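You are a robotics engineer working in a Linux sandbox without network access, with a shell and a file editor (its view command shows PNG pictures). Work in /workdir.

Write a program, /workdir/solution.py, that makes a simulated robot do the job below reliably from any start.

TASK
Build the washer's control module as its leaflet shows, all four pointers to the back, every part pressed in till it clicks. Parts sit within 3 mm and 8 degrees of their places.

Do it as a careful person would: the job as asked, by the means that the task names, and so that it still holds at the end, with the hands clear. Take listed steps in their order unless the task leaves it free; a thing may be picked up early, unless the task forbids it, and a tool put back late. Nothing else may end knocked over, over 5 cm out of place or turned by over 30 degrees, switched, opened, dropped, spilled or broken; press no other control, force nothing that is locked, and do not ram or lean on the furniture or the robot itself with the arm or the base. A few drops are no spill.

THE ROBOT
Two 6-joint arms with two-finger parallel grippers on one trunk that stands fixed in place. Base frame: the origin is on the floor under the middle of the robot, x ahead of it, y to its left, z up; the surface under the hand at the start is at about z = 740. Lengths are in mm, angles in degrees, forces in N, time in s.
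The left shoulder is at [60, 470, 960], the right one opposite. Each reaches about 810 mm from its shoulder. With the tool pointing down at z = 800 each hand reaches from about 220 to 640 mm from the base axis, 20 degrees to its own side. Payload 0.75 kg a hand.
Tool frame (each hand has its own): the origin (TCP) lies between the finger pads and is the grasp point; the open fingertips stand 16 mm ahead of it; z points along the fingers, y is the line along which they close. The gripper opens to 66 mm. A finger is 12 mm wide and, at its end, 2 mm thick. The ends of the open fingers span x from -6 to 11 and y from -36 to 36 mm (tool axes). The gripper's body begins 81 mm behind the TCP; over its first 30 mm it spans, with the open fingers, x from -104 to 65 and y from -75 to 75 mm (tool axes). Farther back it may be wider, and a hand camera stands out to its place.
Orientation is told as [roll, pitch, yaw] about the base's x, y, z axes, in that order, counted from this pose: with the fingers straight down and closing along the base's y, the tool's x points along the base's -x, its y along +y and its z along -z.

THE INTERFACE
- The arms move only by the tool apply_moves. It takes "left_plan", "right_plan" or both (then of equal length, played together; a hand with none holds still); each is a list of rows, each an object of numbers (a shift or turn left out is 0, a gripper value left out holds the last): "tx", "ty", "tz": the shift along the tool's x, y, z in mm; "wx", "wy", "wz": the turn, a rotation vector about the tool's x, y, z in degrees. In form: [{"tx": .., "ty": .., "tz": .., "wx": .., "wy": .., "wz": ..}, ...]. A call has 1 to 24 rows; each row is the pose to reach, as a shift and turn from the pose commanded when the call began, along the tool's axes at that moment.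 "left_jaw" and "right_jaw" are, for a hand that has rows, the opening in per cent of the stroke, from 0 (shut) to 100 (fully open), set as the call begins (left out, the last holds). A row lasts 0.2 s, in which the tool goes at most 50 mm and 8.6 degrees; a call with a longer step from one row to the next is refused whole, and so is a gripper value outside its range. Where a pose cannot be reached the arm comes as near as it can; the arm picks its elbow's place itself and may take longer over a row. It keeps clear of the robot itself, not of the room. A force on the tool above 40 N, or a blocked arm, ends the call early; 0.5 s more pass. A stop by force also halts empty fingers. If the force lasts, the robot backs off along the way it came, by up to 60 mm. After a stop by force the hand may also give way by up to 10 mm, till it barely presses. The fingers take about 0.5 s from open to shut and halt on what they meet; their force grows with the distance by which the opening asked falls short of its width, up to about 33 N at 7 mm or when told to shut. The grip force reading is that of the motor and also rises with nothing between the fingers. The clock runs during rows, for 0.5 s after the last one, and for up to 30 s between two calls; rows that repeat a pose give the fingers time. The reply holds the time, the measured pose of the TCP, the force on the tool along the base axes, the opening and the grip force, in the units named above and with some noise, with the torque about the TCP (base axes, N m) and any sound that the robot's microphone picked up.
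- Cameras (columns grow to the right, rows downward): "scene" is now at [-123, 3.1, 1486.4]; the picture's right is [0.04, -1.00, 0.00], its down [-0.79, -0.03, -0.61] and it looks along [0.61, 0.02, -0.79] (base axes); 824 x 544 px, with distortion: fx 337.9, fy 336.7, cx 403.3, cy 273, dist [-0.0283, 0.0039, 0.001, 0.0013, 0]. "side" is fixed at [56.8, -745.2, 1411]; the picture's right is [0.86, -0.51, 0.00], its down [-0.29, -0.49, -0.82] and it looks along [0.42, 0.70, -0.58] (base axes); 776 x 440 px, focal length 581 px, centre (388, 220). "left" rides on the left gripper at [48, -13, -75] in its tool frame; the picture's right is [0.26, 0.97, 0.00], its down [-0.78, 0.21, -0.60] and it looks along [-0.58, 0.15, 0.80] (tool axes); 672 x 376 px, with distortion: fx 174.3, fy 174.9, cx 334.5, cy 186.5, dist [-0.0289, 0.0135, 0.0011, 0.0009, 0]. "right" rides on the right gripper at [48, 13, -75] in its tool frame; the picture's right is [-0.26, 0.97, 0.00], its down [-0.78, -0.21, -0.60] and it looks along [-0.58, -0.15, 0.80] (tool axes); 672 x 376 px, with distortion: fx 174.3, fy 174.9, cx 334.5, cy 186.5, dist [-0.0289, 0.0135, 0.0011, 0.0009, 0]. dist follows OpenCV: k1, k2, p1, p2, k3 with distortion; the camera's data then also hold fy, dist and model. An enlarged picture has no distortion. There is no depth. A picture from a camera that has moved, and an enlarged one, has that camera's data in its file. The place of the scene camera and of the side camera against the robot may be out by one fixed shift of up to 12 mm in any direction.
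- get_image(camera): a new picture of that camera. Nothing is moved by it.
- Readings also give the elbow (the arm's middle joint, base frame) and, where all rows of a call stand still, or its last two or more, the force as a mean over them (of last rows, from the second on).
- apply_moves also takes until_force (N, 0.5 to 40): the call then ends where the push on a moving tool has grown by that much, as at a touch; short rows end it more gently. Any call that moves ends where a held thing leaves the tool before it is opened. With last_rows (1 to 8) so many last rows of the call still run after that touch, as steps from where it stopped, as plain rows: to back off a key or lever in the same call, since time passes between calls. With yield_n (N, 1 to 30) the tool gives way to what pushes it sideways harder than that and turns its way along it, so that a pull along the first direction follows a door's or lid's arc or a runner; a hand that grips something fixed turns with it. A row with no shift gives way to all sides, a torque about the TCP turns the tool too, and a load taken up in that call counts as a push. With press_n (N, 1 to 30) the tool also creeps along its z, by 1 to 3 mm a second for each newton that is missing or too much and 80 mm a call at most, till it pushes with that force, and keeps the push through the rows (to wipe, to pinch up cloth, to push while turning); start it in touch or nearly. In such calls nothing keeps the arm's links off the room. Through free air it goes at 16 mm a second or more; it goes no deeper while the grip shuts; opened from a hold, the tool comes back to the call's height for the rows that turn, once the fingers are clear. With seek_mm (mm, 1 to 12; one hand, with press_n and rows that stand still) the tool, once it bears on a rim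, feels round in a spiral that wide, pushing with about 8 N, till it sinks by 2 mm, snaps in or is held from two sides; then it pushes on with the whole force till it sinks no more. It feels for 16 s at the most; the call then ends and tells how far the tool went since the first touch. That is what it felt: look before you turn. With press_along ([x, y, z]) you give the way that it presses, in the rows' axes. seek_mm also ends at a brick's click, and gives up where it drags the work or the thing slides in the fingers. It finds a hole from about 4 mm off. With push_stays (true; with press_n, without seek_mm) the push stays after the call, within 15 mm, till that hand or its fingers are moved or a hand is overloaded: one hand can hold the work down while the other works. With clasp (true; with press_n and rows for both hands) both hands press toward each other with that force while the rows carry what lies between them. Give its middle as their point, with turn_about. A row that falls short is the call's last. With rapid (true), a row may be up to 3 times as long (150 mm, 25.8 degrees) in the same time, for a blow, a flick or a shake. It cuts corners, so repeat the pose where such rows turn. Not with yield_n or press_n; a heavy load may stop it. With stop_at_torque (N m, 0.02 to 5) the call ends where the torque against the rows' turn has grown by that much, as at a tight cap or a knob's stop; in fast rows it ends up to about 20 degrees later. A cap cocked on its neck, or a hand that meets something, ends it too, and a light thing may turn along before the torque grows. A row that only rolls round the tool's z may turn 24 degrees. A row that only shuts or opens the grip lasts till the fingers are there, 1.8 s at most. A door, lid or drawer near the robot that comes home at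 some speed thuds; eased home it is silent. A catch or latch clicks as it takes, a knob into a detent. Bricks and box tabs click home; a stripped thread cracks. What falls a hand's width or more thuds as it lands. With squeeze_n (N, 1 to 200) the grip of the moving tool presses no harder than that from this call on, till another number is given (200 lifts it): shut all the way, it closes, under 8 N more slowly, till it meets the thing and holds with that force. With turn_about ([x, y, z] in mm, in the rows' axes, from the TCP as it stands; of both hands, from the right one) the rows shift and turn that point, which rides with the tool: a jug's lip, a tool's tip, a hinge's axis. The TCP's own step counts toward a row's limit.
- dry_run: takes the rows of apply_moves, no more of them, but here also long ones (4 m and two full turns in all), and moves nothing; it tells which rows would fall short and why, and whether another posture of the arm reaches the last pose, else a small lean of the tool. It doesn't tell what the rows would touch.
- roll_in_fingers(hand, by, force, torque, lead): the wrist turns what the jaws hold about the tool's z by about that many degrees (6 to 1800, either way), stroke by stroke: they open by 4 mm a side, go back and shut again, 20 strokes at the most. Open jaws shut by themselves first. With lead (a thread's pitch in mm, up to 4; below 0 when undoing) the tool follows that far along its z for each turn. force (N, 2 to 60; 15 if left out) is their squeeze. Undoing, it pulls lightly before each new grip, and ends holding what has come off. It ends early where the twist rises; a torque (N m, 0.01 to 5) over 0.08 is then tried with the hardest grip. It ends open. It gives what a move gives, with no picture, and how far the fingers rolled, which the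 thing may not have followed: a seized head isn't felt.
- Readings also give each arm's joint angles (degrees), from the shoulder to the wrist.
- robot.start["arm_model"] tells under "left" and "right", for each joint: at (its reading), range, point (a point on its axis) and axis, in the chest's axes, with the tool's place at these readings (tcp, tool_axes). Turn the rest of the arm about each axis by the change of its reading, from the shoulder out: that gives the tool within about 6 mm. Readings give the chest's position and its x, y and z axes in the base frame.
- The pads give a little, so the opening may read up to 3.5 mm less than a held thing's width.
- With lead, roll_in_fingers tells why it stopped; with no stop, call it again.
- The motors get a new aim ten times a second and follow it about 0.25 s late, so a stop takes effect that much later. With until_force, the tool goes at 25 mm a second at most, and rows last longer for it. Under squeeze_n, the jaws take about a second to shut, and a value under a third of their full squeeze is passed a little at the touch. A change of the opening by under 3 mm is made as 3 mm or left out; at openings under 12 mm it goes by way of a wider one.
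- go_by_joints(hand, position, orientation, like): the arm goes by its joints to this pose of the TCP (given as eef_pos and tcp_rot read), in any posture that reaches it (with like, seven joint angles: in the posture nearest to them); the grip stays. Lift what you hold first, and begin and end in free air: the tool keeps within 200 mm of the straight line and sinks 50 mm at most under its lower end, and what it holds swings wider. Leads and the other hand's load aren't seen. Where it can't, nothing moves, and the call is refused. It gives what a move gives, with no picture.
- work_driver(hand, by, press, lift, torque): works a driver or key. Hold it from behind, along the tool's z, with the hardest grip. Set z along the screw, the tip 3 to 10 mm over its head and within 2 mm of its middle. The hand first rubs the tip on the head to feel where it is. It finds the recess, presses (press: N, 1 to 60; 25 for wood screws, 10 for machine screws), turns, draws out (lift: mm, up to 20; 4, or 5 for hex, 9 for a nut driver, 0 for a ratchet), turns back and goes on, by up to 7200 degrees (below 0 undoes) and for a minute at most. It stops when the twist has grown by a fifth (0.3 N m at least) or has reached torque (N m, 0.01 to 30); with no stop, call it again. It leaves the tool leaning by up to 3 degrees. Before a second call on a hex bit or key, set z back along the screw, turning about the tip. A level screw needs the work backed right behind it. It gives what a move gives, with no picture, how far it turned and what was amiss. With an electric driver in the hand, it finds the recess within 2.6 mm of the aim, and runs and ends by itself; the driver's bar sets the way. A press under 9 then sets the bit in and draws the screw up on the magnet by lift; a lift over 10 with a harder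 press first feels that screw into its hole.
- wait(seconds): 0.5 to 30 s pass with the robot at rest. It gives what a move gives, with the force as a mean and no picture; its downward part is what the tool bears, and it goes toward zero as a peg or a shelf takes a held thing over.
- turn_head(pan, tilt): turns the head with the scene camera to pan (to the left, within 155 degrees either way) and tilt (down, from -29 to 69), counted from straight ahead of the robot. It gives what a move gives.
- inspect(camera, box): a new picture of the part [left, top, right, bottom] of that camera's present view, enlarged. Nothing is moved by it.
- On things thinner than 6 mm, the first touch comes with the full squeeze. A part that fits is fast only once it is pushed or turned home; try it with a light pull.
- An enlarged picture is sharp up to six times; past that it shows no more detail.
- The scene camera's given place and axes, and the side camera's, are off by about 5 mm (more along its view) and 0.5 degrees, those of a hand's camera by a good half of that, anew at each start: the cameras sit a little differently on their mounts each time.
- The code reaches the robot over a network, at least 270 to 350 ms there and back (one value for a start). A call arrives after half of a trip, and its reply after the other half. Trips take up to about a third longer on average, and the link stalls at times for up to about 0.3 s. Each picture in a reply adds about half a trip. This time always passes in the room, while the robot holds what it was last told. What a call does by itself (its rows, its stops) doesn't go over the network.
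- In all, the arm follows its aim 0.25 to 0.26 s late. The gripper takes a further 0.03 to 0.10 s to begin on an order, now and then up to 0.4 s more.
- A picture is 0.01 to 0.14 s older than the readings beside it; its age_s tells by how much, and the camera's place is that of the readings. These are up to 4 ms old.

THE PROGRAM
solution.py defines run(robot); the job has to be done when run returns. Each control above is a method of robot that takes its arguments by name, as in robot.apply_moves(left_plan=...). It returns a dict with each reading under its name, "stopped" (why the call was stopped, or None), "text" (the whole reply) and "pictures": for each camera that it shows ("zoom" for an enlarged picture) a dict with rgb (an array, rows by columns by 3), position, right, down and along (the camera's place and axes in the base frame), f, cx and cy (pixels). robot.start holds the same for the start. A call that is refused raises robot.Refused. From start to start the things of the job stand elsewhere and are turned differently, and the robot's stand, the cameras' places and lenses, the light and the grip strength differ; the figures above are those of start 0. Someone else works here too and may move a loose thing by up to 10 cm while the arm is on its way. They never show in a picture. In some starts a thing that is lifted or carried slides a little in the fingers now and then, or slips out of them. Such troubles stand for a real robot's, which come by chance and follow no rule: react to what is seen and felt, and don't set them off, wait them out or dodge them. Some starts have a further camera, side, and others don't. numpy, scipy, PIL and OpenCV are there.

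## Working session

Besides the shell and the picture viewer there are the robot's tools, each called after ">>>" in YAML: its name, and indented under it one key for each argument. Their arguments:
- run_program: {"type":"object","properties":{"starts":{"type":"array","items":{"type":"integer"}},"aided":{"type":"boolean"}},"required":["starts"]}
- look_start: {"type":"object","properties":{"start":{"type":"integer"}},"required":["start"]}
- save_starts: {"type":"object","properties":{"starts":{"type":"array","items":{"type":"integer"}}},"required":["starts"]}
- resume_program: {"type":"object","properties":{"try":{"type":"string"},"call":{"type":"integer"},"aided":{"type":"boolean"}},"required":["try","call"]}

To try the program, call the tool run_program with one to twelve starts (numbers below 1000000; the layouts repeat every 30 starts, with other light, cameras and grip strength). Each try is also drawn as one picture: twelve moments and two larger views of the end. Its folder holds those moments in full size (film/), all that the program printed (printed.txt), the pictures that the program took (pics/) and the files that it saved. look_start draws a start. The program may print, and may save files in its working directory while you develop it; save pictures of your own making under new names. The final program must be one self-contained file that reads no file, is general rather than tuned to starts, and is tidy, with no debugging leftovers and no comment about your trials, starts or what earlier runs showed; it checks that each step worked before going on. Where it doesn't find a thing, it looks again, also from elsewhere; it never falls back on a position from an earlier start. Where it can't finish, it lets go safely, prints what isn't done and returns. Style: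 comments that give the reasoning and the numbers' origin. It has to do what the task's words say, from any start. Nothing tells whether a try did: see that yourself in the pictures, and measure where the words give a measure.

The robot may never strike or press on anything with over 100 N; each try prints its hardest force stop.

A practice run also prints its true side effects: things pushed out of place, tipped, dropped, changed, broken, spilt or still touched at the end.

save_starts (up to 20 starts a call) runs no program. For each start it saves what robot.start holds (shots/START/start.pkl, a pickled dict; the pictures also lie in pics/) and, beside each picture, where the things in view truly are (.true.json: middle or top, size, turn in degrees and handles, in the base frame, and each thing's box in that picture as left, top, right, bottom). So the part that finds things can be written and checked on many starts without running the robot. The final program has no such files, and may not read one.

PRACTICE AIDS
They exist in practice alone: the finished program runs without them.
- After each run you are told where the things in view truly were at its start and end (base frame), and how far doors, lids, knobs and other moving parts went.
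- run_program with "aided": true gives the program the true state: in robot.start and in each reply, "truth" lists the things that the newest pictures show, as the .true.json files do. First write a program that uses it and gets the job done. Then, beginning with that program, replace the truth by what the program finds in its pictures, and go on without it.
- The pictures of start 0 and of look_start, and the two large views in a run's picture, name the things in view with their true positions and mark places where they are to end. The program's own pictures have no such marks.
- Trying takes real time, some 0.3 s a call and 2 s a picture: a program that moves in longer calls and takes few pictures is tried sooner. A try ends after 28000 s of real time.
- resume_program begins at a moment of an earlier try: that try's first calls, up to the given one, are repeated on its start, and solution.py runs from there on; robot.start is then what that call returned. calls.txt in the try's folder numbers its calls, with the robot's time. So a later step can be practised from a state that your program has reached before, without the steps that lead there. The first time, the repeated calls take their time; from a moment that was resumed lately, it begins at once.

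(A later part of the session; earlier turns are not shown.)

```bash
cd /workdir; cat src/i_hands.py
```

```text
# ---------------------------------------------------------------------------------------------
# What a hand does: picking up, setting down, threading into a seat, and pressing home.
# ---------------------------------------------------------------------------------------------

SEAT_GAP = 1.0   # a part that has clicked stands this high over its socket
PAD_GIVE = 1.3   # the opening reads this much less than a held thing's width
# Where pins are tried, against the socket as it was seen. The funnels take them from about 1.3 mm
# off; the arm itself errs by up to 1 mm, so the middle is worth several tries.
TRIALS = ((0, 0), (0, 0), (0, 1.3), (0, -1.3), (0, 0), (1.8, 0), (-1.8, 0), (0, 0),
          (1.5, 2), (-1.5, -2), (-1.5, 2), (1.5, -2))
ROCKING = np.array([(1, 0), (0, 1), (-1, 0), (0, -1), (0, 0)])


def view_size(kind):
    return 70 if kind.name in KINDS else 190


def air_for(room, tool, width):
    """The widest opening, up to WIDE beside each finger, that touches nothing."""
    for air in (WIDE, 3.0, 2.2):
        if room.easy.gap(apply(tool, hand_points(width + 2 * air)[FINGERS])) > 0.5:
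            return width + 2 * air
    return width + 2 * NARROW


def squared(kind, grasp):
    """The grasp once the pads have pushed and turned the thing to lie flat between them."""
    closing, tip = grasp[:3, 1], apply(grasp, TIP)
    flat = unit(closing * (1, 1, 0)) if kind.round else np.eye(3)[np.abs(closing).argmax()]
    flat = flat * np.sign(flat @ closing)
    middle = min((middle for middle, _ in kind.handles), key=lambda m: np.linalg.norm(m - tip))
    if abs(flat[2]) > 0.9:
        middle = EZ * (kind.height - kind.pins) / 2
    R = Rotation.align_vectors([flat], [closing])[0].as_matrix() @ grasp[:3, :3]
    return pose(R, tip - flat * ((tip - middle) @ flat) - R @ TIP)


class Hold:
    """A thing in a hand. The grasp is the tool's pose in the thing's axes."""

    def __init__(self, arm, part, grasp, width):
        self.arm, self.part, self.width = arm, part, width
        self.grasp = self.expected = squared(part.kind, grasp)

    @property
    def T(self):
        return self.arm.T @ inverse(self.grasp)

    def doubt(self, spread):
        """A covariance of the thing's pose that is given at the fingertips, in the tool's axes."""
        R, tip = self.expected[:3, :3], apply(self.expected, TIP)
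        carry = np.kron(np.eye(2), R)
        carry[:3, 3:] = np.cross(tip, R.T).T * np.pi / 180
        doubt = carry @ np.diag(np.square(spread)) @ carry.T
        doubt[5, 5] += 9 * self.part.kind.round  # a knob may roll between the pads
        return doubt

    def check(self):
        """Looks at the thing in the fingers. Returns whether it has slid."""
        arm, kind = self.arm, self.part.kind
        if arm.opening < self.width / 2 - PAD_GIVE:
            raise Trouble(f"the {kind.name} has left the fingers")
        tip = apply(self.expected, TIP)
        view = arm.look(apply(self.T, kind.middle if kind.name in KINDS else tip), view_size(kind))
        expected = view.tool @ inverse(self.expected)
        # One view tells depth poorly, so what was seen before the grip counts for much ...
        T, share, _ = fit([view], kind.shape, expected, self.doubt((0.7, 0.6, 0.7, 0.5, 1.2, 0.5)))
        # ... unless the picture is clearly explained better by a slide.
        wide = self.doubt((3, 1, 3, 2, 10, 2))
        slid = fit([view], kind.shape, expected, wide, widths=(20, 14, 8, 5, 3, 2, 1.5))
        if max(share, slid[1]) < 0.8:
            pivot = shift(tip)
            turns = [expected @ pivot @ pose(rot(self.expected[:3, 1] * angle)) @ inverse(pivot)
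                     for angle in np.arange(-60, 61, 6)]
            for _, guess in slide(view, kind.shape, turns, 110, stride=4)[:4]:
                slid = max(slid, fit([view], kind.shape, guess, wide), key=lambda found: found[1])
        print("    hold %.2f %s | %.2f %s" % (share, motion_of(inverse(expected) @ T), slid[1], motion_of(inverse(expected) @ slid[0])), "open %.1f" % arm.opening)  # DEV
        has_slid = slid[1] > share + 0.07
        if has_slid:
            T, share = slid[:2]
            self.expected = inverse(T) @ view.tool
        shot(view, "hold", (kind.shape, T))  # DEV
        self.grasp = inverse(T) @ view.tool
        if share < 0.5:
            raise Trouble(f"the {kind.name} is not seen in the fingers")
        return has_slid


class Hands:
    def __init__(self, arms, bench):
        self.arms, self.bench = arms, bench
        self.height = bench.level + 85  # clears the finished module with a part in the fingers
        self.hold = None

    def park(self, *but):
        for arm in self.arms:
            if arm not in but and distance(arm.T, park_pose(arm))[0] > 60:
                arm.travel(park_pose(arm), self.height)
                arm.jump(park_pose(arm))

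    def locate(self, view, holder, point, *without):
        """The pose of a carrier, or of the tray, as a hand's camera sees it near a point."""
        bench = self.bench
        shape, built = bench.built(holder, *without)
        covers = bench.covers(view, point, holder, *built, *without, reach=110)
        spread = (2.5, 2.5, 0.8, 0.4, 0.4, 1.5)
        T, share, _ = refit([view], shape, holder.T, spread, covers, 0.8)
        if share < 0.72:
            T, share, _ = search(view, shape, holder.T, 120, spread, covers, (-6, -3, 0, 3, 6))
        print("    locate %s %.2f" % (holder.kind.name, share), motion_of(inverse(holder.T) @ T))  # DEV
        shot(view, "locate", (shape, T))  # DEV
        if share < 0.62:
            raise Trouble(f"the {holder.kind.name} is not where it was")
        if holder is not bench.stand:
            holder.lie_flat(T)
        return T

    def find(self, part, views):
        """The pose of a loose thing in a hand's views; the newest comes first."""
        kind, bench = part.kind, self.bench
        if kind.name in CARRIERS:
            return self.locate(views[0], part, part.middle)
        found = bench.identify([kind], views, part.middle, part, guess=part)
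        print("    find %.2f" % found.worth, motion_of(inverse(part.T) @ part.alike(found.T)), truth_of(self, kind, found.T))  # DEV
        shot(views[0], "find", (kind.shape, found.T))  # DEV
        if found.worth < 0.35:
            bench.parts.remove(part)
            raise Trouble(f"a {kind.name} is not where it was")
        covers = bench.covers(views[0], found.middle, part)
        T = part.alike(found.T)
        T = fit(views, kind.shape, T, spread_for(T, 2, 0.7, 1.5, 4), covers, (5, 3, 2, 1.5))[0]
        part.own, part.worth = T, found.worth
        return T

    def pick(self, part, move, room):
        """Looks at a thing from close by and grips it. Returns False if the plan no longer fits."""
        arm, kind, grasp = move.arm, part.kind, Grasps([move.grasp], [move.width], [0])
        self.park(arm)
        planned = part.T @ move.grasp
        rise = max(28, 6 - room.easy.gap(apply(planned, hand_points(STROKE))))
        arm.travel(shift(0, 0, rise) @ planned, self.height, STROKE)
        spot = part.middle if kind.name in KINDS else apply(planned, TIP)
        views = [arm.look(spot, view_size(kind) + 15)]
        T = self.find(part, views)
        off, turned = distance(T @ move.grasp, planned)
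        if off > 6 or turned > 12 or not np.isfinite(grasp.prices([arm], part.T, room)).any():
            return False
        opening = air_for(room, part.T @ move.grasp, move.width)
        arm.glide(shift(0, 0, rise) @ T @ move.grasp, opening=opening)
        rise = max(12, kind.radius * (kind.name in KINDS) - 4)
        arm.glide(shift(0, 0, rise) @ T @ move.grasp, 10)
        arm.settle(shift(0, 0, rise) @ T @ move.grasp, tolerance=(1.2, 1.2, 2), tries=3)
        views.insert(0, arm.look(spot, view_size(kind)))
        before, T = T, self.find(part, views)
        if distance(T @ move.grasp, before @ move.grasp)[0] > 3:
            return False
        goal = T @ move.grasp
        arm.glide(goal, 5)
        arm.settle(goal, tolerance=(1.5, 1.5, 1.0), tries=2)
        reached = inverse(T) @ arm.T
        print("    at", apply(arm.T, TIP) - apply(goal, TIP), "opening %.1f of %.1f" % (opening, move.width))  # DEV
        if np.linalg.norm(apply(arm.T, TIP) - apply(goal, TIP)) < 3.5:
            arm.relax(0, 4)
        if abs(arm.opening + PAD_GIVE - move.width) > 2.5:
            part.failed.append((arm, goal))
            arm.relax(opening)
            raise Trouble(f"the fingers missed the {kind.name}")
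        self.hold = Hold(arm, part, reached, move.width)
        return True

    def lift(self):
        arm, part = self.hold.arm, self.hold.part
        raised = shift(0, 0, 35) @ arm.T
        arm.glide(raised, 8, learn=False)
        if part.kind.name in CARRIERS:  # a board's weight shows in how far the arm sags
            give = (JOINT_GIVE * arm.torques(arm.q)) @ -arm.jacobian(arm.q)[2]
            arm.load = np.clip((raised[2, 3] - arm.T[2, 3]) / give, 0.01, 6)
            print("    load %.1f" % arm.load)  # DEV
        self.hold.check()

    def release(self, room, rise=28):
        """Opens no wider than there is room for, and goes straight up."""
        hold, arm = self.hold, self.hold.arm
        arm.load, self.hold = 0.0, None
        if hold.part.holder is None:
            hold.part.own = hold.T
        arm.relax()
        arm.relax(air_for(room, arm.T, hold.width), 3)
        arm.glide(shift(0, 0, rise) @ arm.T, 7)

    def set_down(self, target, room):
        hold, arm = self.hold, self.hold.arm
        arm.travel(shift(0, 0, 14) @ target.T @ hold.grasp, self.height)
        if hold.check() and not self.suits(target, room):
            return
        goal = target.T @ hold.grasp
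        arm.glide(shift(0, 0, 5) @ goal, 5)
        arm.glide(shift(0, 0, -0.5) @ goal, 2, learn=False)
        print("    set down", motion_of(inverse(target.T) @ hold.T))  # DEV
        if hold.T[2, 3] > target.T[2, 3] + 0.3:
            arm.dip(hold.T[2, 3] - target.T[2, 3] + 0.5)
        level = shift(0, 0, target.T[2, 3] - hold.T[2, 3]) @ hold.T
        self.release(room)
        hold.part.own, hold.part.failed = level, []

    def drop(self, room):
        """Gets rid of a part that is held so awkwardly that it can't be laid down on a face."""
        hold, arm, bench = self.hold, self.hold.arm, self.bench
        spots = apply(bench.tray, [(x, y, 0) for x in range(-190, 80, 15) for y in range(-320, 321, 15)])
        spots = spots[np.argsort(-bench.clearance(spots, room.relief).clip(0, 45)
                                 + np.linalg.norm(spots - arm.T[:3, 3], axis=1) / 20)]
        for spot in spots[:60]:
            over = shift((spot - apply(hold.T, hold.part.kind.middle)) * (1, 1, 0))
            gap = room.easy.gap(apply(over, np.r_[apply(arm.T, hand_points(hold.width + 2 * WIDE)),
                                                  apply(hold.T, hold.part.kind.probes)]))
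            goal = shift(0, 0, 0.7 - gap) @ over @ arm.T
            if arm.strain(goal) < 4:
                arm.travel(shift(0, 0, 10) @ goal, self.height)
                arm.glide(goal, 3)
                self.release(room)
                raise Trouble(f"the {hold.part.kind.name} had to be laid down anyhow")
        raise Trouble(f"there is no room for the {hold.part.kind.name}")

    def suits(self, target, room):
        hold = self.hold
        return np.isfinite(Grasps([hold.grasp], [hold.width], [0]).prices([hold.arm], target.T,
                                                                           room)).any()

    def thread(self, target, room):
        """Feels the held thing's pins or holes into their seat. Returns that, or None on a slide."""
        hold, arm, kind = self.hold, self.hold.arm, self.hold.part.kind
        gap, heights = 2.5, []  # the gap covers the doubt in the heights of both
        for attempt, trial in enumerate(TRIALS):
            if attempt in (0, 1, 4, 7):
                # From here both the held thing and the seat beyond it are in the picture.
                vantage = shift(0, 0, kind.entry + 10) @ target.holder.T @ target.seat \
                    @ hold.grasp @ shift(0, 0, -30)
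                arm.travel(vantage, self.height if attempt == 0 else 0)
                if hold.check() and not self.suits(target, room):
                    return None
                spot = apply(target.holder.T, target.seat[:3, 3])
                view = arm.look(spot, 1.6 * view_size(kind))
                view.covers = view.covers + [(kind.shape, hold.T, 1.0)]
                seat = self.locate(view, target.holder, spot, hold.part) @ target.seat
                arm.glide(shift(0, 0, kind.entry + 10) @ seat @ hold.grasp)
            nose = apply(inverse(hold.grasp), -EZ * kind.pins)
            above = shift(np.r_[trial, kind.entry] - gap * arm.arc()[0]) @ seat @ hold.grasp
            arm.glide(above, 5, learn=attempt == 0)
            arm.settle(above, nose, (0.6, 0.6, 1.5))

            def height():
                return apply(inverse(seat) @ arm.T, nose)[2] + kind.pins

            def where(): return "%s F %s" % (apply(inverse(seat) @ arm.T, nose) + EZ * kind.pins, arm.force.round(0))  # DEV
            print("    try", trial, where())  # DEV
            # It is in once it is well below the socket's top, or below where it was held up before.
            enough, clicks = max([kind.entry - 3.5] + [z - 2.4 for z in heights]), arm.clicks
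            arm.dip(height() - kind.entry + 2.5)
            print("      dip", where())  # DEV
            for force, sway in ((4, 0), (7, 1.5), (11, 2.5)):
                if force > 7 and height() > kind.entry - 1.2:
                    break
                arm.play([arm.pushing(arm.q, force, way * sway) for way in ROCKING])
                print("      sink", force, where())  # DEV
                if height() < enough or arm.clicks > clicks:
                    return seat
            heights.append(height())
            arm.relax()
            arm.glide(shift(0, 0, kind.entry + gap + 3 - height()) @ arm.T, 4, learn=False)
        raise Trouble(f"the {kind.name} does not go into its seat")

    def bear_down(self, arm, steps, clicks):
        """Presses with (force, sway) after (force, sway), until there is a click."""
        anchor, start = arm.q, arm.T[2, 3]
        for force, sway in steps:
            if arm.clicks > clicks or arm.T[2, 3] < start - 14:
                break
            ways = ROCKING.repeat(2, 0) if sway else np.zeros((3, 2))
            arm.play([arm.pushing(anchor, force, way * sway) for way in ways])
            print("      press", force, sway, (arm.T - arm.forward(anchor))[:3, 3], arm.force.round(0), arm.clicks - clicks)  # DEV
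        arm.play([arm.pushing(anchor, 4), arm.aim_at(anchor)])
        return arm.clicks > clicks

    def put_in(self, target, room):
        """Threads the held thing into a seat, presses as hard as the grip can bear, and lets go."""
        hold, arm, part = self.hold, self.hold.arm, self.hold.part
        clicks = arm.clicks
        seat = self.thread(target, room)
        if seat is None:
            return
        if target.holder is self.bench.stand:
            self.release(room)
            part.own, part.failed = seat, []
            return
        part.holder = target.holder
        part.own = shift(0, 0, SEAT_GAP * (part.kind.name in KINDS)) @ target.seat
        # The pads begin to slide at about 20 N.
        part.clicked = self.bear_down(arm, ((10, 0), (15, 0), (18, 0), (18, 2)), clicks)
        print("    pressed", part.clicked, motion_of(inverse(seat) @ hold.T))  # DEV
        self.release(room)
        part.clicked = arm.clicks > clicks

    def punch(self, part, shunned):
        """Presses a part home with the flat of the fingers' ends. Returns the (arm, pose) used."""
        bench, kind = self.bench, part.kind
        middle, size = kind.handles[0]
        top, opening = middle + EZ * size[2] / 2, np.clip(min(size[:2]) - 7, 0, 14)
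        poses, costs = [], []
        for azimuth, lean, roll in itertools.product(range(0, 360, 15), range(0, 41, 4), (0, 180)):
            # A leaning hand bears on the low corners of its fingers; they go over the middle.
            low = TIP_WIDTH / 2 * (lean > 0) * about(2, azimuth) @ about(1, -lean) @ EX
            poses.append(tool_pose(top + low, azimuth, lean, roll))
            costs.append((lean / 10) ** 2)
        room = Room(bench.relief(part), bench.limit)
        punches = Grasps(poses, np.full(len(poses), opening - 2 * NARROW), costs)
        prices = punches.prices(self.arms, part.T, room) + punches.costs
        for arm, tool in shunned:
            prices[self.arms.index(arm), np.einsum("kij,ij->k", punches.poses[:, :3, :3],
                                                   tool[:3, :3]) > 2.5] += 3
        a, k = np.unravel_index(prices.argmin(), prices.shape)
        if not np.isfinite(prices[a, k]):
            raise Trouble(f"no hand can press on the {kind.name}")
        arm, punch = self.arms[a], punches.poses[k]
        print("    punch", arm.name, "lean %.0f" % angle_between(punch[:3, 2], -EZ), "price %.1f" % prices[a, k])  # DEV
        self.park(arm)
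        arm.travel(shift(0, 0, 30) @ part.T @ punch, self.height, STROKE)
        home, T = self.seen_in_seat(arm, part)
        place = apply(T, top) - apply(home, top)
        above = shift(place[0], place[1], np.clip(place[2], 2.5, 6) + 4) @ home @ punch
        arm.glide(shift(0, 0, 15) @ above, opening=opening)
        arm.glide(above, 5)
        arm.settle(above, tolerance=(1.0, 1.0, 1.5), tries=4)
        clicks = arm.clicks
        arm.dip(arm.T[2, 3] - (home @ punch)[2, 3] + 1)
        print("      touch", apply(arm.T, TIP) - apply(home @ punch, TIP), arm.force.round(0))  # DEV
        # Push fits take up to about 25 N; rocking frees one that has jammed aslant.
        part.clicked = self.bear_down(arm, ((8, 0), (15, 0), (21, 0), (26, 0), (26, 2), (30, 2),
                                            (30, 4)), clicks)
        arm.glide(shift(0, 0, 30) @ arm.T, 8, learn=False)
        return arm, punch

    def seen_in_seat(self, arm, part):
        """Looks at a part that was put in. Returns the pose that it should have, and has."""
        kind = part.kind
        view = arm.look(part.middle, 1.6 * view_size(kind))
        view.covers, own = view.covers + [(kind.shape, part.T, 2.0)], view.covers
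        home = self.locate(view, part.holder, part.middle, part) @ part.own
        view.covers = own
        covers = self.bench.covers(view, part.middle, part)
        T, share, _ = max((fit([view], kind.shape, home @ shift(0, 0, z), (1.5, 1.5, 1.5, 4, 4, 4),
                               covers) for z in (0, 3, 6)), key=lambda found: found[1])
        print("    in seat %.2f" % share, motion_of(inverse(home) @ T))  # DEV
        shot(view, "seat", (kind.shape, T))  # DEV
        if not part.clicked and (share < 0.55 or angle_between(T[:3, 2], EZ) > 15):
            part.own, part.holder = part.T, None
            raise Trouble(f"the {kind.name} has not stayed in its seat")
        return home, T
```

```bash
cd /workdir; cat src/j_job.py xdev.py
```

```text
# ---------------------------------------------------------------------------------------------
# The job.
# ---------------------------------------------------------------------------------------------

PLACES = [[(name, "housing", seat[:3, 3]) for name, seat in BOARD_PLACES.items()], *STEPS]
MOST_TROUBLES = 60


def footprint(*poses, margin=0.0):
    """A relief of the ground that the housing covers on its way through some poses."""
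    shape, ring = Shape(), rectangle(0, 0, 0, 144 + 2 * margin, 196 + 2 * margin)
    corners = np.vstack([apply(T, ring) for T in poses])
    shape.solid(np.r_[corners, corners + 50 * EZ], None)
    return Relief(0).add(shape, np.eye(4))


class Job:
    def __init__(self, robot):
        self.robot = robot
        self.arms = [Arm(robot, name) for name in ("left", "right")]
        self.bench = self.hands = None
        self.head = np.eye(4)  # the scene camera's true pose against its given one
        self.tables, self.troubles = {}, 0

    # Looking

    def find_tray(self):
        """The scene camera's view of the tray, and its pose; the head turns until it shows."""
        for pan, tilt in ((0, 50), (15, 45), (-15, 45), (0, 60), (0, 38)):
            self.robot.turn_head(pan=pan, tilt=tilt)
            picture = self.robot.get_image(camera="scene")["pictures"]["scene"]
            tray = find_mat(View(picture))
            if tray is None:
                continue
            view = mosaic(self.robot, picture, apply(tray, SURVEYED))
            tray, share, _ = search(view, STAGE, tray, 60, (8, 8, 8, 0.7, 0.7, 2), (), (-1, 0, 1),
                                    (-12, 0, 12))
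            if share > 0.6:
                # The tray lies level on the table; what the picture says else is the camera's error.
                level = shift(*tray[:2, 3], TABLE_HEIGHT + MAT_HEIGHT) @ spin(heading(tray[:3, 0]))
                self.picture, self.head = picture, level @ inverse(tray)
                view.T = self.head @ view.T
                return view, level
        raise Trouble("the tray is not to be seen")

    def prepare(self):
        for arm in self.arms:
            arm.jump(park_pose(arm))
        view, tray = self.find_tray()
        self.bench = Bench(tray)
        self.hands = Hands(self.arms, self.bench)
        self.survey(view)
        stage = Shape().add(TRAY, np.eye(4))
        for carrier in self.bench.carriers.values():
            stage.add(carrier.kind.shape, inverse(tray) @ carrier.T)
        for arm in self.arms:
            arm.limit = self.bench.limit
            if cached_calibration(arm): continue  # DEV
            if not any(calibrate(arm, tray, stage) for _ in range(3)):
                raise Trouble(f"the {arm.name} arm cannot be calibrated")
            cache_calibration(arm)  # DEV
            self.hands.park()

    def survey(self, view=None):
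        """Looks over the whole tray, with both arms out of the way."""
        bench, hold = self.bench, self.hands.hold
        if view is None:
            self.hands.park()
            view = mosaic(self.robot, self.picture, apply(bench.tray, SURVEYED))
            view.T = self.head @ view.T
        view.white = white_of([view], bench.tray)
        if hold is not None:
            hold.part.own = hold.T
        bench.review(view, hold and hold.part)
        bench.discover(view)
        dev_survey(self, view)  # DEV

    def sweep(self, name):
        """Looks for a missing part with the hands' cameras, behind and between things."""
        bench = self.bench
        for x, y, arm in itertools.product((110, -60, -190), (60, 280), self.arms):
            found = calibration_pose(arm, bench.tray, self.hands.height, (x, y), 30, 35, 180)
            if bench.missing()[name] and found is not None:
                self.hands.park(arm)
                arm.travel(arm.cleared(found[0], 0), self.hands.height, STROKE)
                bench.discover(arm.look(apply(bench.tray, (x, -arm.side * y, 0)), 260))

    def attempt(self, task, *arguments):
        """Does a task. After any trouble the hands go clear and all is looked at anew."""
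        try:
            return task(*arguments)
        except (Trouble, self.robot.Refused) as trouble:
            self.troubles += 1
            print("TROUBLE", trouble)  # DEV
            if self.troubles > MOST_TROUBLES:
                raise Trouble(f"too much went wrong, at last: {trouble}") from None
        self.recover()
        self.survey()
        return False

    def recover(self):
        """Lets go of what is seated or lost, keeps what is still held, and parks both arms."""
        hands, hold = self.hands, self.hands.hold
        if hold is not None and (hold.part.holder is not None or hold.part.kind.name == "housing"
                                 or hold.arm.opening < hold.width / 2 - PAD_GIVE):
            hands.hold, hold.arm.load = None, 0.0
            hold.arm.relax(hold.width + 2 * NARROW + 1, 3)
        for arm in self.arms:
            for _ in range(3):
                try:
                    if distance(arm.T, park_pose(arm))[0] > 60:
                        arm.glide(arm.cleared(arm.T, hands.height + 20), 12, learn=False)
                        hands.park(*set(self.arms) - {arm})
                    break
                except Trouble as trouble:
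                    print("TROUBLE in recovery", trouble)  # DEV
                    arm.jump(shift(0, 0, 60) @ arm.given_pose(arm.read))

    # Moving parts

    def stations(self, kind):
        if kind not in self.tables:
            self.tables = dict([*self.tables.items()][-1:])  # they are large
            self.tables[kind] = Stations(kind, self.arms, self.bench)
        return self.tables[kind]

    def carry(self, routes):
        """Makes one move, on the cheapest of some routes. Returns whether there was one to make."""
        hands = self.hands
        if hands.hold is None:
            moves = [(move, route) for route in routes for move in [route.best()] if move]
            if not moves:
                return False
            move, route = min(moves, key=lambda item: item[0].cost)
            dev_plan(self, route, move)  # DEV
            if not hands.pick(route.part, move, route.room):
                return True
            hands.lift()
        hold = hands.hold
        route = next(route for route in routes if route.part is hold.part)
        move = route.best(hold)
        dev_plan(self, route, move)  # DEV
        if move is None:
            hands.drop(route.room)
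        elif move.target.holder is None:
            hands.set_down(move.target, route.room)
        else:
            hands.put_in(move.target, route.room)
        return True

    def goals(self, name, on, place):
        holder = self.bench.carriers[on]
        goal = Target(holder.T @ shift(place), holder, shift(place))
        return [goal.turned(turn) for turn in {**KINDS, **CARRIERS}[name].turns]

    def seated(self, name, on, place):
        """The part that is in a place, or None."""
        return next((part for part in [*self.bench.carriers.values(), *self.bench.parts]
                     if part.holder is self.bench.carriers[on]
                     and np.linalg.norm(part.own[:3, 3] - place) < 3), None)

    def clear(self, reserved):
        """Moves the loose parts off some ground. Returns whether it is free."""
        for _ in range(20):
            hold = self.hands.hold
            parts = [hold.part] if hold else [
                part for part in self.bench.loose()
                if reserved.under(apply(part.T, part.kind.probes)).any()]
            if not parts:
                return True
            routes = (Route(self, part, [goal for place in itertools.chain(*STEPS)
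                                         if place[0] == part.kind.name
                                         for goal in self.planned_goals(*place)], reserved)
                      for part in parts)
            if not any(self.carry([route]) for route in routes):
                return False
        return False

    def planned_goals(self, name, on, place):
        """The goals of a place, once the housing is at its berth and the boards are in it."""
        carrier = self.berth @ BOARD_PLACES.get(on, np.eye(4))
        return [Target(carrier @ goal.seat) for goal in self.goals(name, on, place)]

    def choose_berth(self):
        """Where the housing is best built up: the arms press straight only up to 590 mm out."""
        bench, housing = self.bench, self.bench.carriers["housing"]
        room = Room(bench.ground, bench.limit)
        tops = np.array([apply(BOARD_PLACES.get(on, np.eye(4)), np.add(place, 18 * EZ))
                         for _, on, place in itertools.chain(*STEPS)])
        leans = np.arange(0, 41, 4)
        carriers = [bench.carriers[name] for name in CARRIERS]
        starts = [grasps_of(part.kind).prices(self.arms, part.T, room) + grasps_of(part.kind).costs
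                  for part in carriers]
        grid = [bench.tray @ shift(x, y) for x in range(-135, 1, 15) for y in (-30, -15, 0, 15, 30)]
        options = []
        for T in grid + ([housing.T] if distance(bench.tray, housing.T)[1] < 2 else []):
            presses = [[arm.strain(np.array([tool_pose(top, heading(top - arm.shoulder), lean)
                                             for lean in leans])) + (leans / 10) ** 2
                        for top in apply(T, tops)] for arm in self.arms]
            swept = footprint(housing.T, T, margin=15)
            blockers = sum(swept.under(apply(part.T, part.kind.probes)).any()
                           for part in bench.loose())
            way = distance(housing.T, T)[0]
            cost = np.min(presses, (0, 2)).clip(0, 30).sum() / 2 + 1.5 * blockers + way / 50 \
                + 2 * (way > 0) + max(420 - T[0, 3], 0) / 3
            options.append((cost, T))
        best = (np.inf, housing.T)
        for cost, T in sorted(options, key=lambda option: option[0]):
            if cost < best[0]:
                for part, start in zip(carriers, starts):
                    goal = T @ BOARD_PLACES.get(part.kind.name, np.eye(4))
                    if distance(goal, part.T)[0] > 0:
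                        cost += (start + grasps_of(part.kind).prices(self.arms, goal, room)).min()
                best = min(best, (cost, T), key=lambda option: option[0])
        print("berth %.1f" % best[0], motion_of(inverse(bench.tray) @ best[1]))  # DEV
        return best[1]

    def bring_housing(self):
        """Slides the housing to its berth, square to the tray. Returns whether it is there."""
        hands, housing = self.hands, self.bench.carriers["housing"]
        off, turned = distance(housing.T, self.berth)
        if not self.clear(footprint(housing.T, self.berth, margin=15 if off > 8 else 3)):
            return False
        if off < 8 and turned < 2:
            return True
        route = Route(self, housing, [Target(self.berth)])
        move = route.best()
        dev_plan(self, route, move)  # DEV
        if move is not None and hands.pick(housing, move, route.room):
            hold, arm = hands.hold, move.arm
            for _ in range(2):
                arm.glide(shift(0, 0, 0.5) @ self.berth @ hold.grasp, 10, learn=False)
                hold.check()
            start = housing.T
            hands.release(route.room)
            slid, housing.own = housing.own, start
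            housing.lie_flat(slid)
        return False

    def fill(self, name, on, place):
        """Brings a part into its place and presses it home. Returns whether it has clicked."""
        bench, hands, punched = self.bench, self.hands, []
        for _ in range(12):
            part = self.seated(name, on, place)
            if part is not None and (part.clicked or len(punched) == 3):
                return part.clicked
            if part is not None:
                punched.append(hands.punch(part, punched))
                continue
            if name in KINDS and not bench.loose(name):
                self.sweep(name)
            parts = [bench.carriers[name]] if name in CARRIERS else bench.loose(name)
            if hands.hold is not None and hands.hold.part not in parts:
                self.clear(Relief(0))
            if not self.carry([Route(self, part, self.goals(name, on, place)) for part in parts]):
                print("NO WAY", name, len(parts))  # DEV
                return False
        return False

    def undone(self, places):
        return [place for place in places if not getattr(self.seated(*place), "clicked", False)]

    def build(self):
        if not self.undone(PLACES[0]) == PLACES[0]: pass  # DEV
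        else:  # DEV
            self.berth = self.choose_berth()
            any(self.attempt(self.bring_housing) for _ in range(6))
        for step in PLACES:
            for _ in range(4):
                self.survey()
                for place in self.undone(step):
                    checkpoint(self, place)  # DEV
                    self.attempt(self.fill, *place)
                if not self.undone(step):
                    break
            else:
                print("STEP FAILED", self.undone(step))  # DEV
                if step is not PLACES[0]: continue  # DEV
                return
import pickle, time, os, re, json, glob
np.set_printoptions(precision=2,suppress=True,linewidth=200)
def save(view,name,**extra):
    cv2.imwrite(name+'.png',view.rgb[...,::-1])
    pickle.dump(dict({k:v for k,v in vars(view).items() if k not in('rgb','image','covers')},**extra),open(name+'.vw','wb'))
class Tap:
    """counts calls"""
    def __init__(self,robot,n=0): self.robot=robot; self.n=n; self.start=robot.start; self.Refused=robot.Refused; self.clock=0; self.truth={}; self.latest=[]
    def __getattr__(self,name):
        f=getattr(self.robot,name)
        def call(**k):
            self.n+=1; r=f(**k); self.clock=r.get('clock',self.clock)
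            if r.get('truth'): self.latest=r['truth'] if isinstance(r['truth'],list) else r['truth'].get('things',[])
            h=re.findall(r'heard[^\n]*',r.get('text',''))
            if h: print('      [%d %s] %s'%(self.n,name,h))
            return r
        return call
def start_number():
    m=re.search(r'start(\d+)',os.getcwd()); return int(m.group(1)) if m else -1
DEV=dict(job=None,shots=True)
def shot(view,label,*things):
    if not DEV['shots']: return
    im=None
    for shape,T in things: im=draw(view,shape,T,view.covers,im)
    n=DEV['job'].robot.n
    cv2.imwrite('s%04d_%s.jpg'%(n,label.replace(' ','_')),view.rgb[...,::-1] if im is None else im)
    print('      shot',n)
NM={'nylon clip':'clip','jumper plug':'jumper','plug-in fuse':'fuse','display module':'display','cycle dial':'dial','option knob':'knob'}
def true_tray():
    if 'tray' not in DEV:
        try:
            T=[t for f in glob.glob('/workdir/shots/%d/pics/*.true.json'%(start_number()%30)) for t in json.load(open(f))['things']]
            mb=[t for t in T if t['name'].startswith('main')][0]['centre']; DEV['tray']=np.array([mb[0]-36,mb[1]-230,751.])
        except Exception: DEV['tray']=None
    return DEV['tray']
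def truth_of(hands,kind,T):
    L=[t for t in DEV['job'].robot.latest if NM.get(t['name'],t['name'])==kind.name]
    if not L or true_tray() is None: return ''
    c=apply(inverse(hands.bench.tray)@T,(0,0,(kind.height-kind.pins)/2))+true_tray()
    t=min(L,key=lambda t:np.linalg.norm(t['centre']-c))
    return 'TRUTH err %s tilt %.0f/%d'%((c-t['centre']).round(1),angle_between(T[:3,2],EZ),t['tilt'])+(' yaw %.0f/%d'%(heading(T[:3,0]),wrap(t['yaw']+90)) if kind.round else '')
def cache_file(arm): return '/workdir/cache/n%d_%s.pkl'%(start_number(),arm.name)
def cached_calibration(arm):
    if not os.path.exists(cache_file(arm)): return False
    tray,arm.offsets,arm.mount,base,arm.learnt,arm.white=pickle.load(open(cache_file(arm),'rb'))
    arm.base=DEV['job'].bench.tray@inverse(tray)@base; return True
def cache_calibration(arm):
    pickle.dump((DEV['job'].bench.tray,arm.offsets,arm.mount,arm.base,arm.learnt,arm.white),open(cache_file(arm),'wb'))
    print('calibrated',arm.name,arm.offsets,motion_of(arm.mount),arm.learnt.ravel())
def dev_survey(job,view):
    b=job.bench; n=job.robot.n
    im=None
    for shape,T in b.things(b.stand): im=draw(view,shape,T,(),im)
    cv2.imwrite('s%04d_survey.jpg'%n,im)
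    if not DEV.get('saved'): save(view,'scene',tray=b.tray); DEV['saved']=1
    print('SURVEY',n,'missing',dict(b.missing()))
    for p in b.loose():
        t=truth_of(job.hands,p.kind,p.T); m=re.match(r'TRUTH err \[(.*)\] tilt (\d+)/(\d+)',t)
        if p.worth<.6 or m and (np.linalg.norm([float(x) for x in m.group(1).split()])>2.5 or abs(int(m.group(2))-int(m.group(3)))>8): print('   doubtful',p.kind.name,'%.2f'%p.worth,apply(inverse(b.tray),p.middle).round(0),t)
def dev_plan(job,route,move):
    if move is None: print('  PLAN none for',route.part.kind.name); return
    t=move.target; G=move.grasp; tray=inverse(job.bench.tray)
    print('  PLAN[%d %.0fs]'%(job.robot.n,job.robot.clock),'held' if job.hands.hold else 'pick',route.part.kind.name,move.arm.name,'%.1f'%move.cost,'at',apply(tray,route.part.middle).round(0),'lean %.0f>%.0f'%(angle_between((route.part.T@G)[:3,2],-EZ),angle_between((t.T@G)[:3,2],-EZ)),'close','XYZ'[np.abs(G[:3,1]).argmax()],'tip',apply(G,TIP).round(1),'->','mat' if t.holder is None else t.holder.kind.name,apply(tray,t.T[:3,3]).round(0))
ARMKEYS='offsets mount base learnt white aim read opening load limit clicks camera picture shoulder side name force'.split()
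def checkpoint(job,place):
    print('PLACE[%d %.0fs cpu %.0f]'%(job.robot.n,job.robot.clock,time.process_time()),place[0],tuple(float(x) for x in place[2]))
    if job.hands.hold is not None or not DEV['shots']: return
    b=job.bench; allp=[*b.carriers.values(),*b.parts]
    st=dict(n=job.robot.n,arms=[{k:getattr(a,k) for k in ARMKEYS} for a in job.arms],tray=b.tray,head=job.head,picture=job.picture,berth=job.berth,
        parts=[(p.kind.name,p.own,p.worth,None if p.holder is None else p.holder.kind.name,p.clicked) for p in allp])
    for d in [st['picture']]+[a['picture'] for a in st['arms']]: pass
    def slim(p): return dict(p,rgb=np.broadcast_to(np.uint8(0),p['rgb'].shape).shape)
    st['picture']=slim(st['picture'])
    for a in st['arms']: a['picture']=slim(a['picture'])
    pickle.dump(st,open('ck%04d.pkl'%job.robot.n,'wb'))
def restore(robot,f):
    st=pickle.load(open(f,'rb')); job=Job.__new__(Job); job.robot=robot; robot.n=st['n']; job.tables,job.troubles={},0
    def fat(p): return dict(p,rgb=np.zeros(p['rgb'],np.uint8))
    job.arms=[]
    for d in st['arms']:
        a=Arm.__new__(Arm); vars(a).update(d); a.robot=robot; a.picture=fat(d['picture']); job.arms.append(a)
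    job.head,job.picture,job.berth=st['head'],fat(st['picture']),st['berth']
    b=job.bench=Bench(st['tray']); job.hands=Hands(job.arms,b)
    for name,own,worth,holder,clicked in st['parts']:
        p=b.carriers[name] if name in CARRIERS else Part(KINDS[name],own,worth)
        p.own,p.clicked,p.holder=own,clicked,holder and b.carriers[holder]
        if name in KINDS: b.parts.append(p)
    return job
def run(robot):
    import contextlib, traceback
    robot=Tap(robot)
    with open('log.txt','w',buffering=1) as f, contextlib.redirect_stdout(f):
        try:
            if robot.start.get('clock',0)>1:
                job=DEV['job']=restore(robot,open('/workdir/resume_%d.txt'%start_number()).read().strip())
                for place in job.undone(list(itertools.chain(*PLACES)))[:1]: checkpoint(job,place); job.attempt(job.fill,*place)
            else:
                job=DEV['job']=Job(robot); job.prepare()
            job.build(); job.recover(); job.survey()
        except Exception: traceback.print_exc(file=f)
    job=DEV['job']; left=job.undone(list(itertools.chain(*PLACES)))
    print('calls',robot.n,'troubles',job.troubles,'cpu %.0f'%time.process_time(),'undone',[p[0] for p in left])
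```

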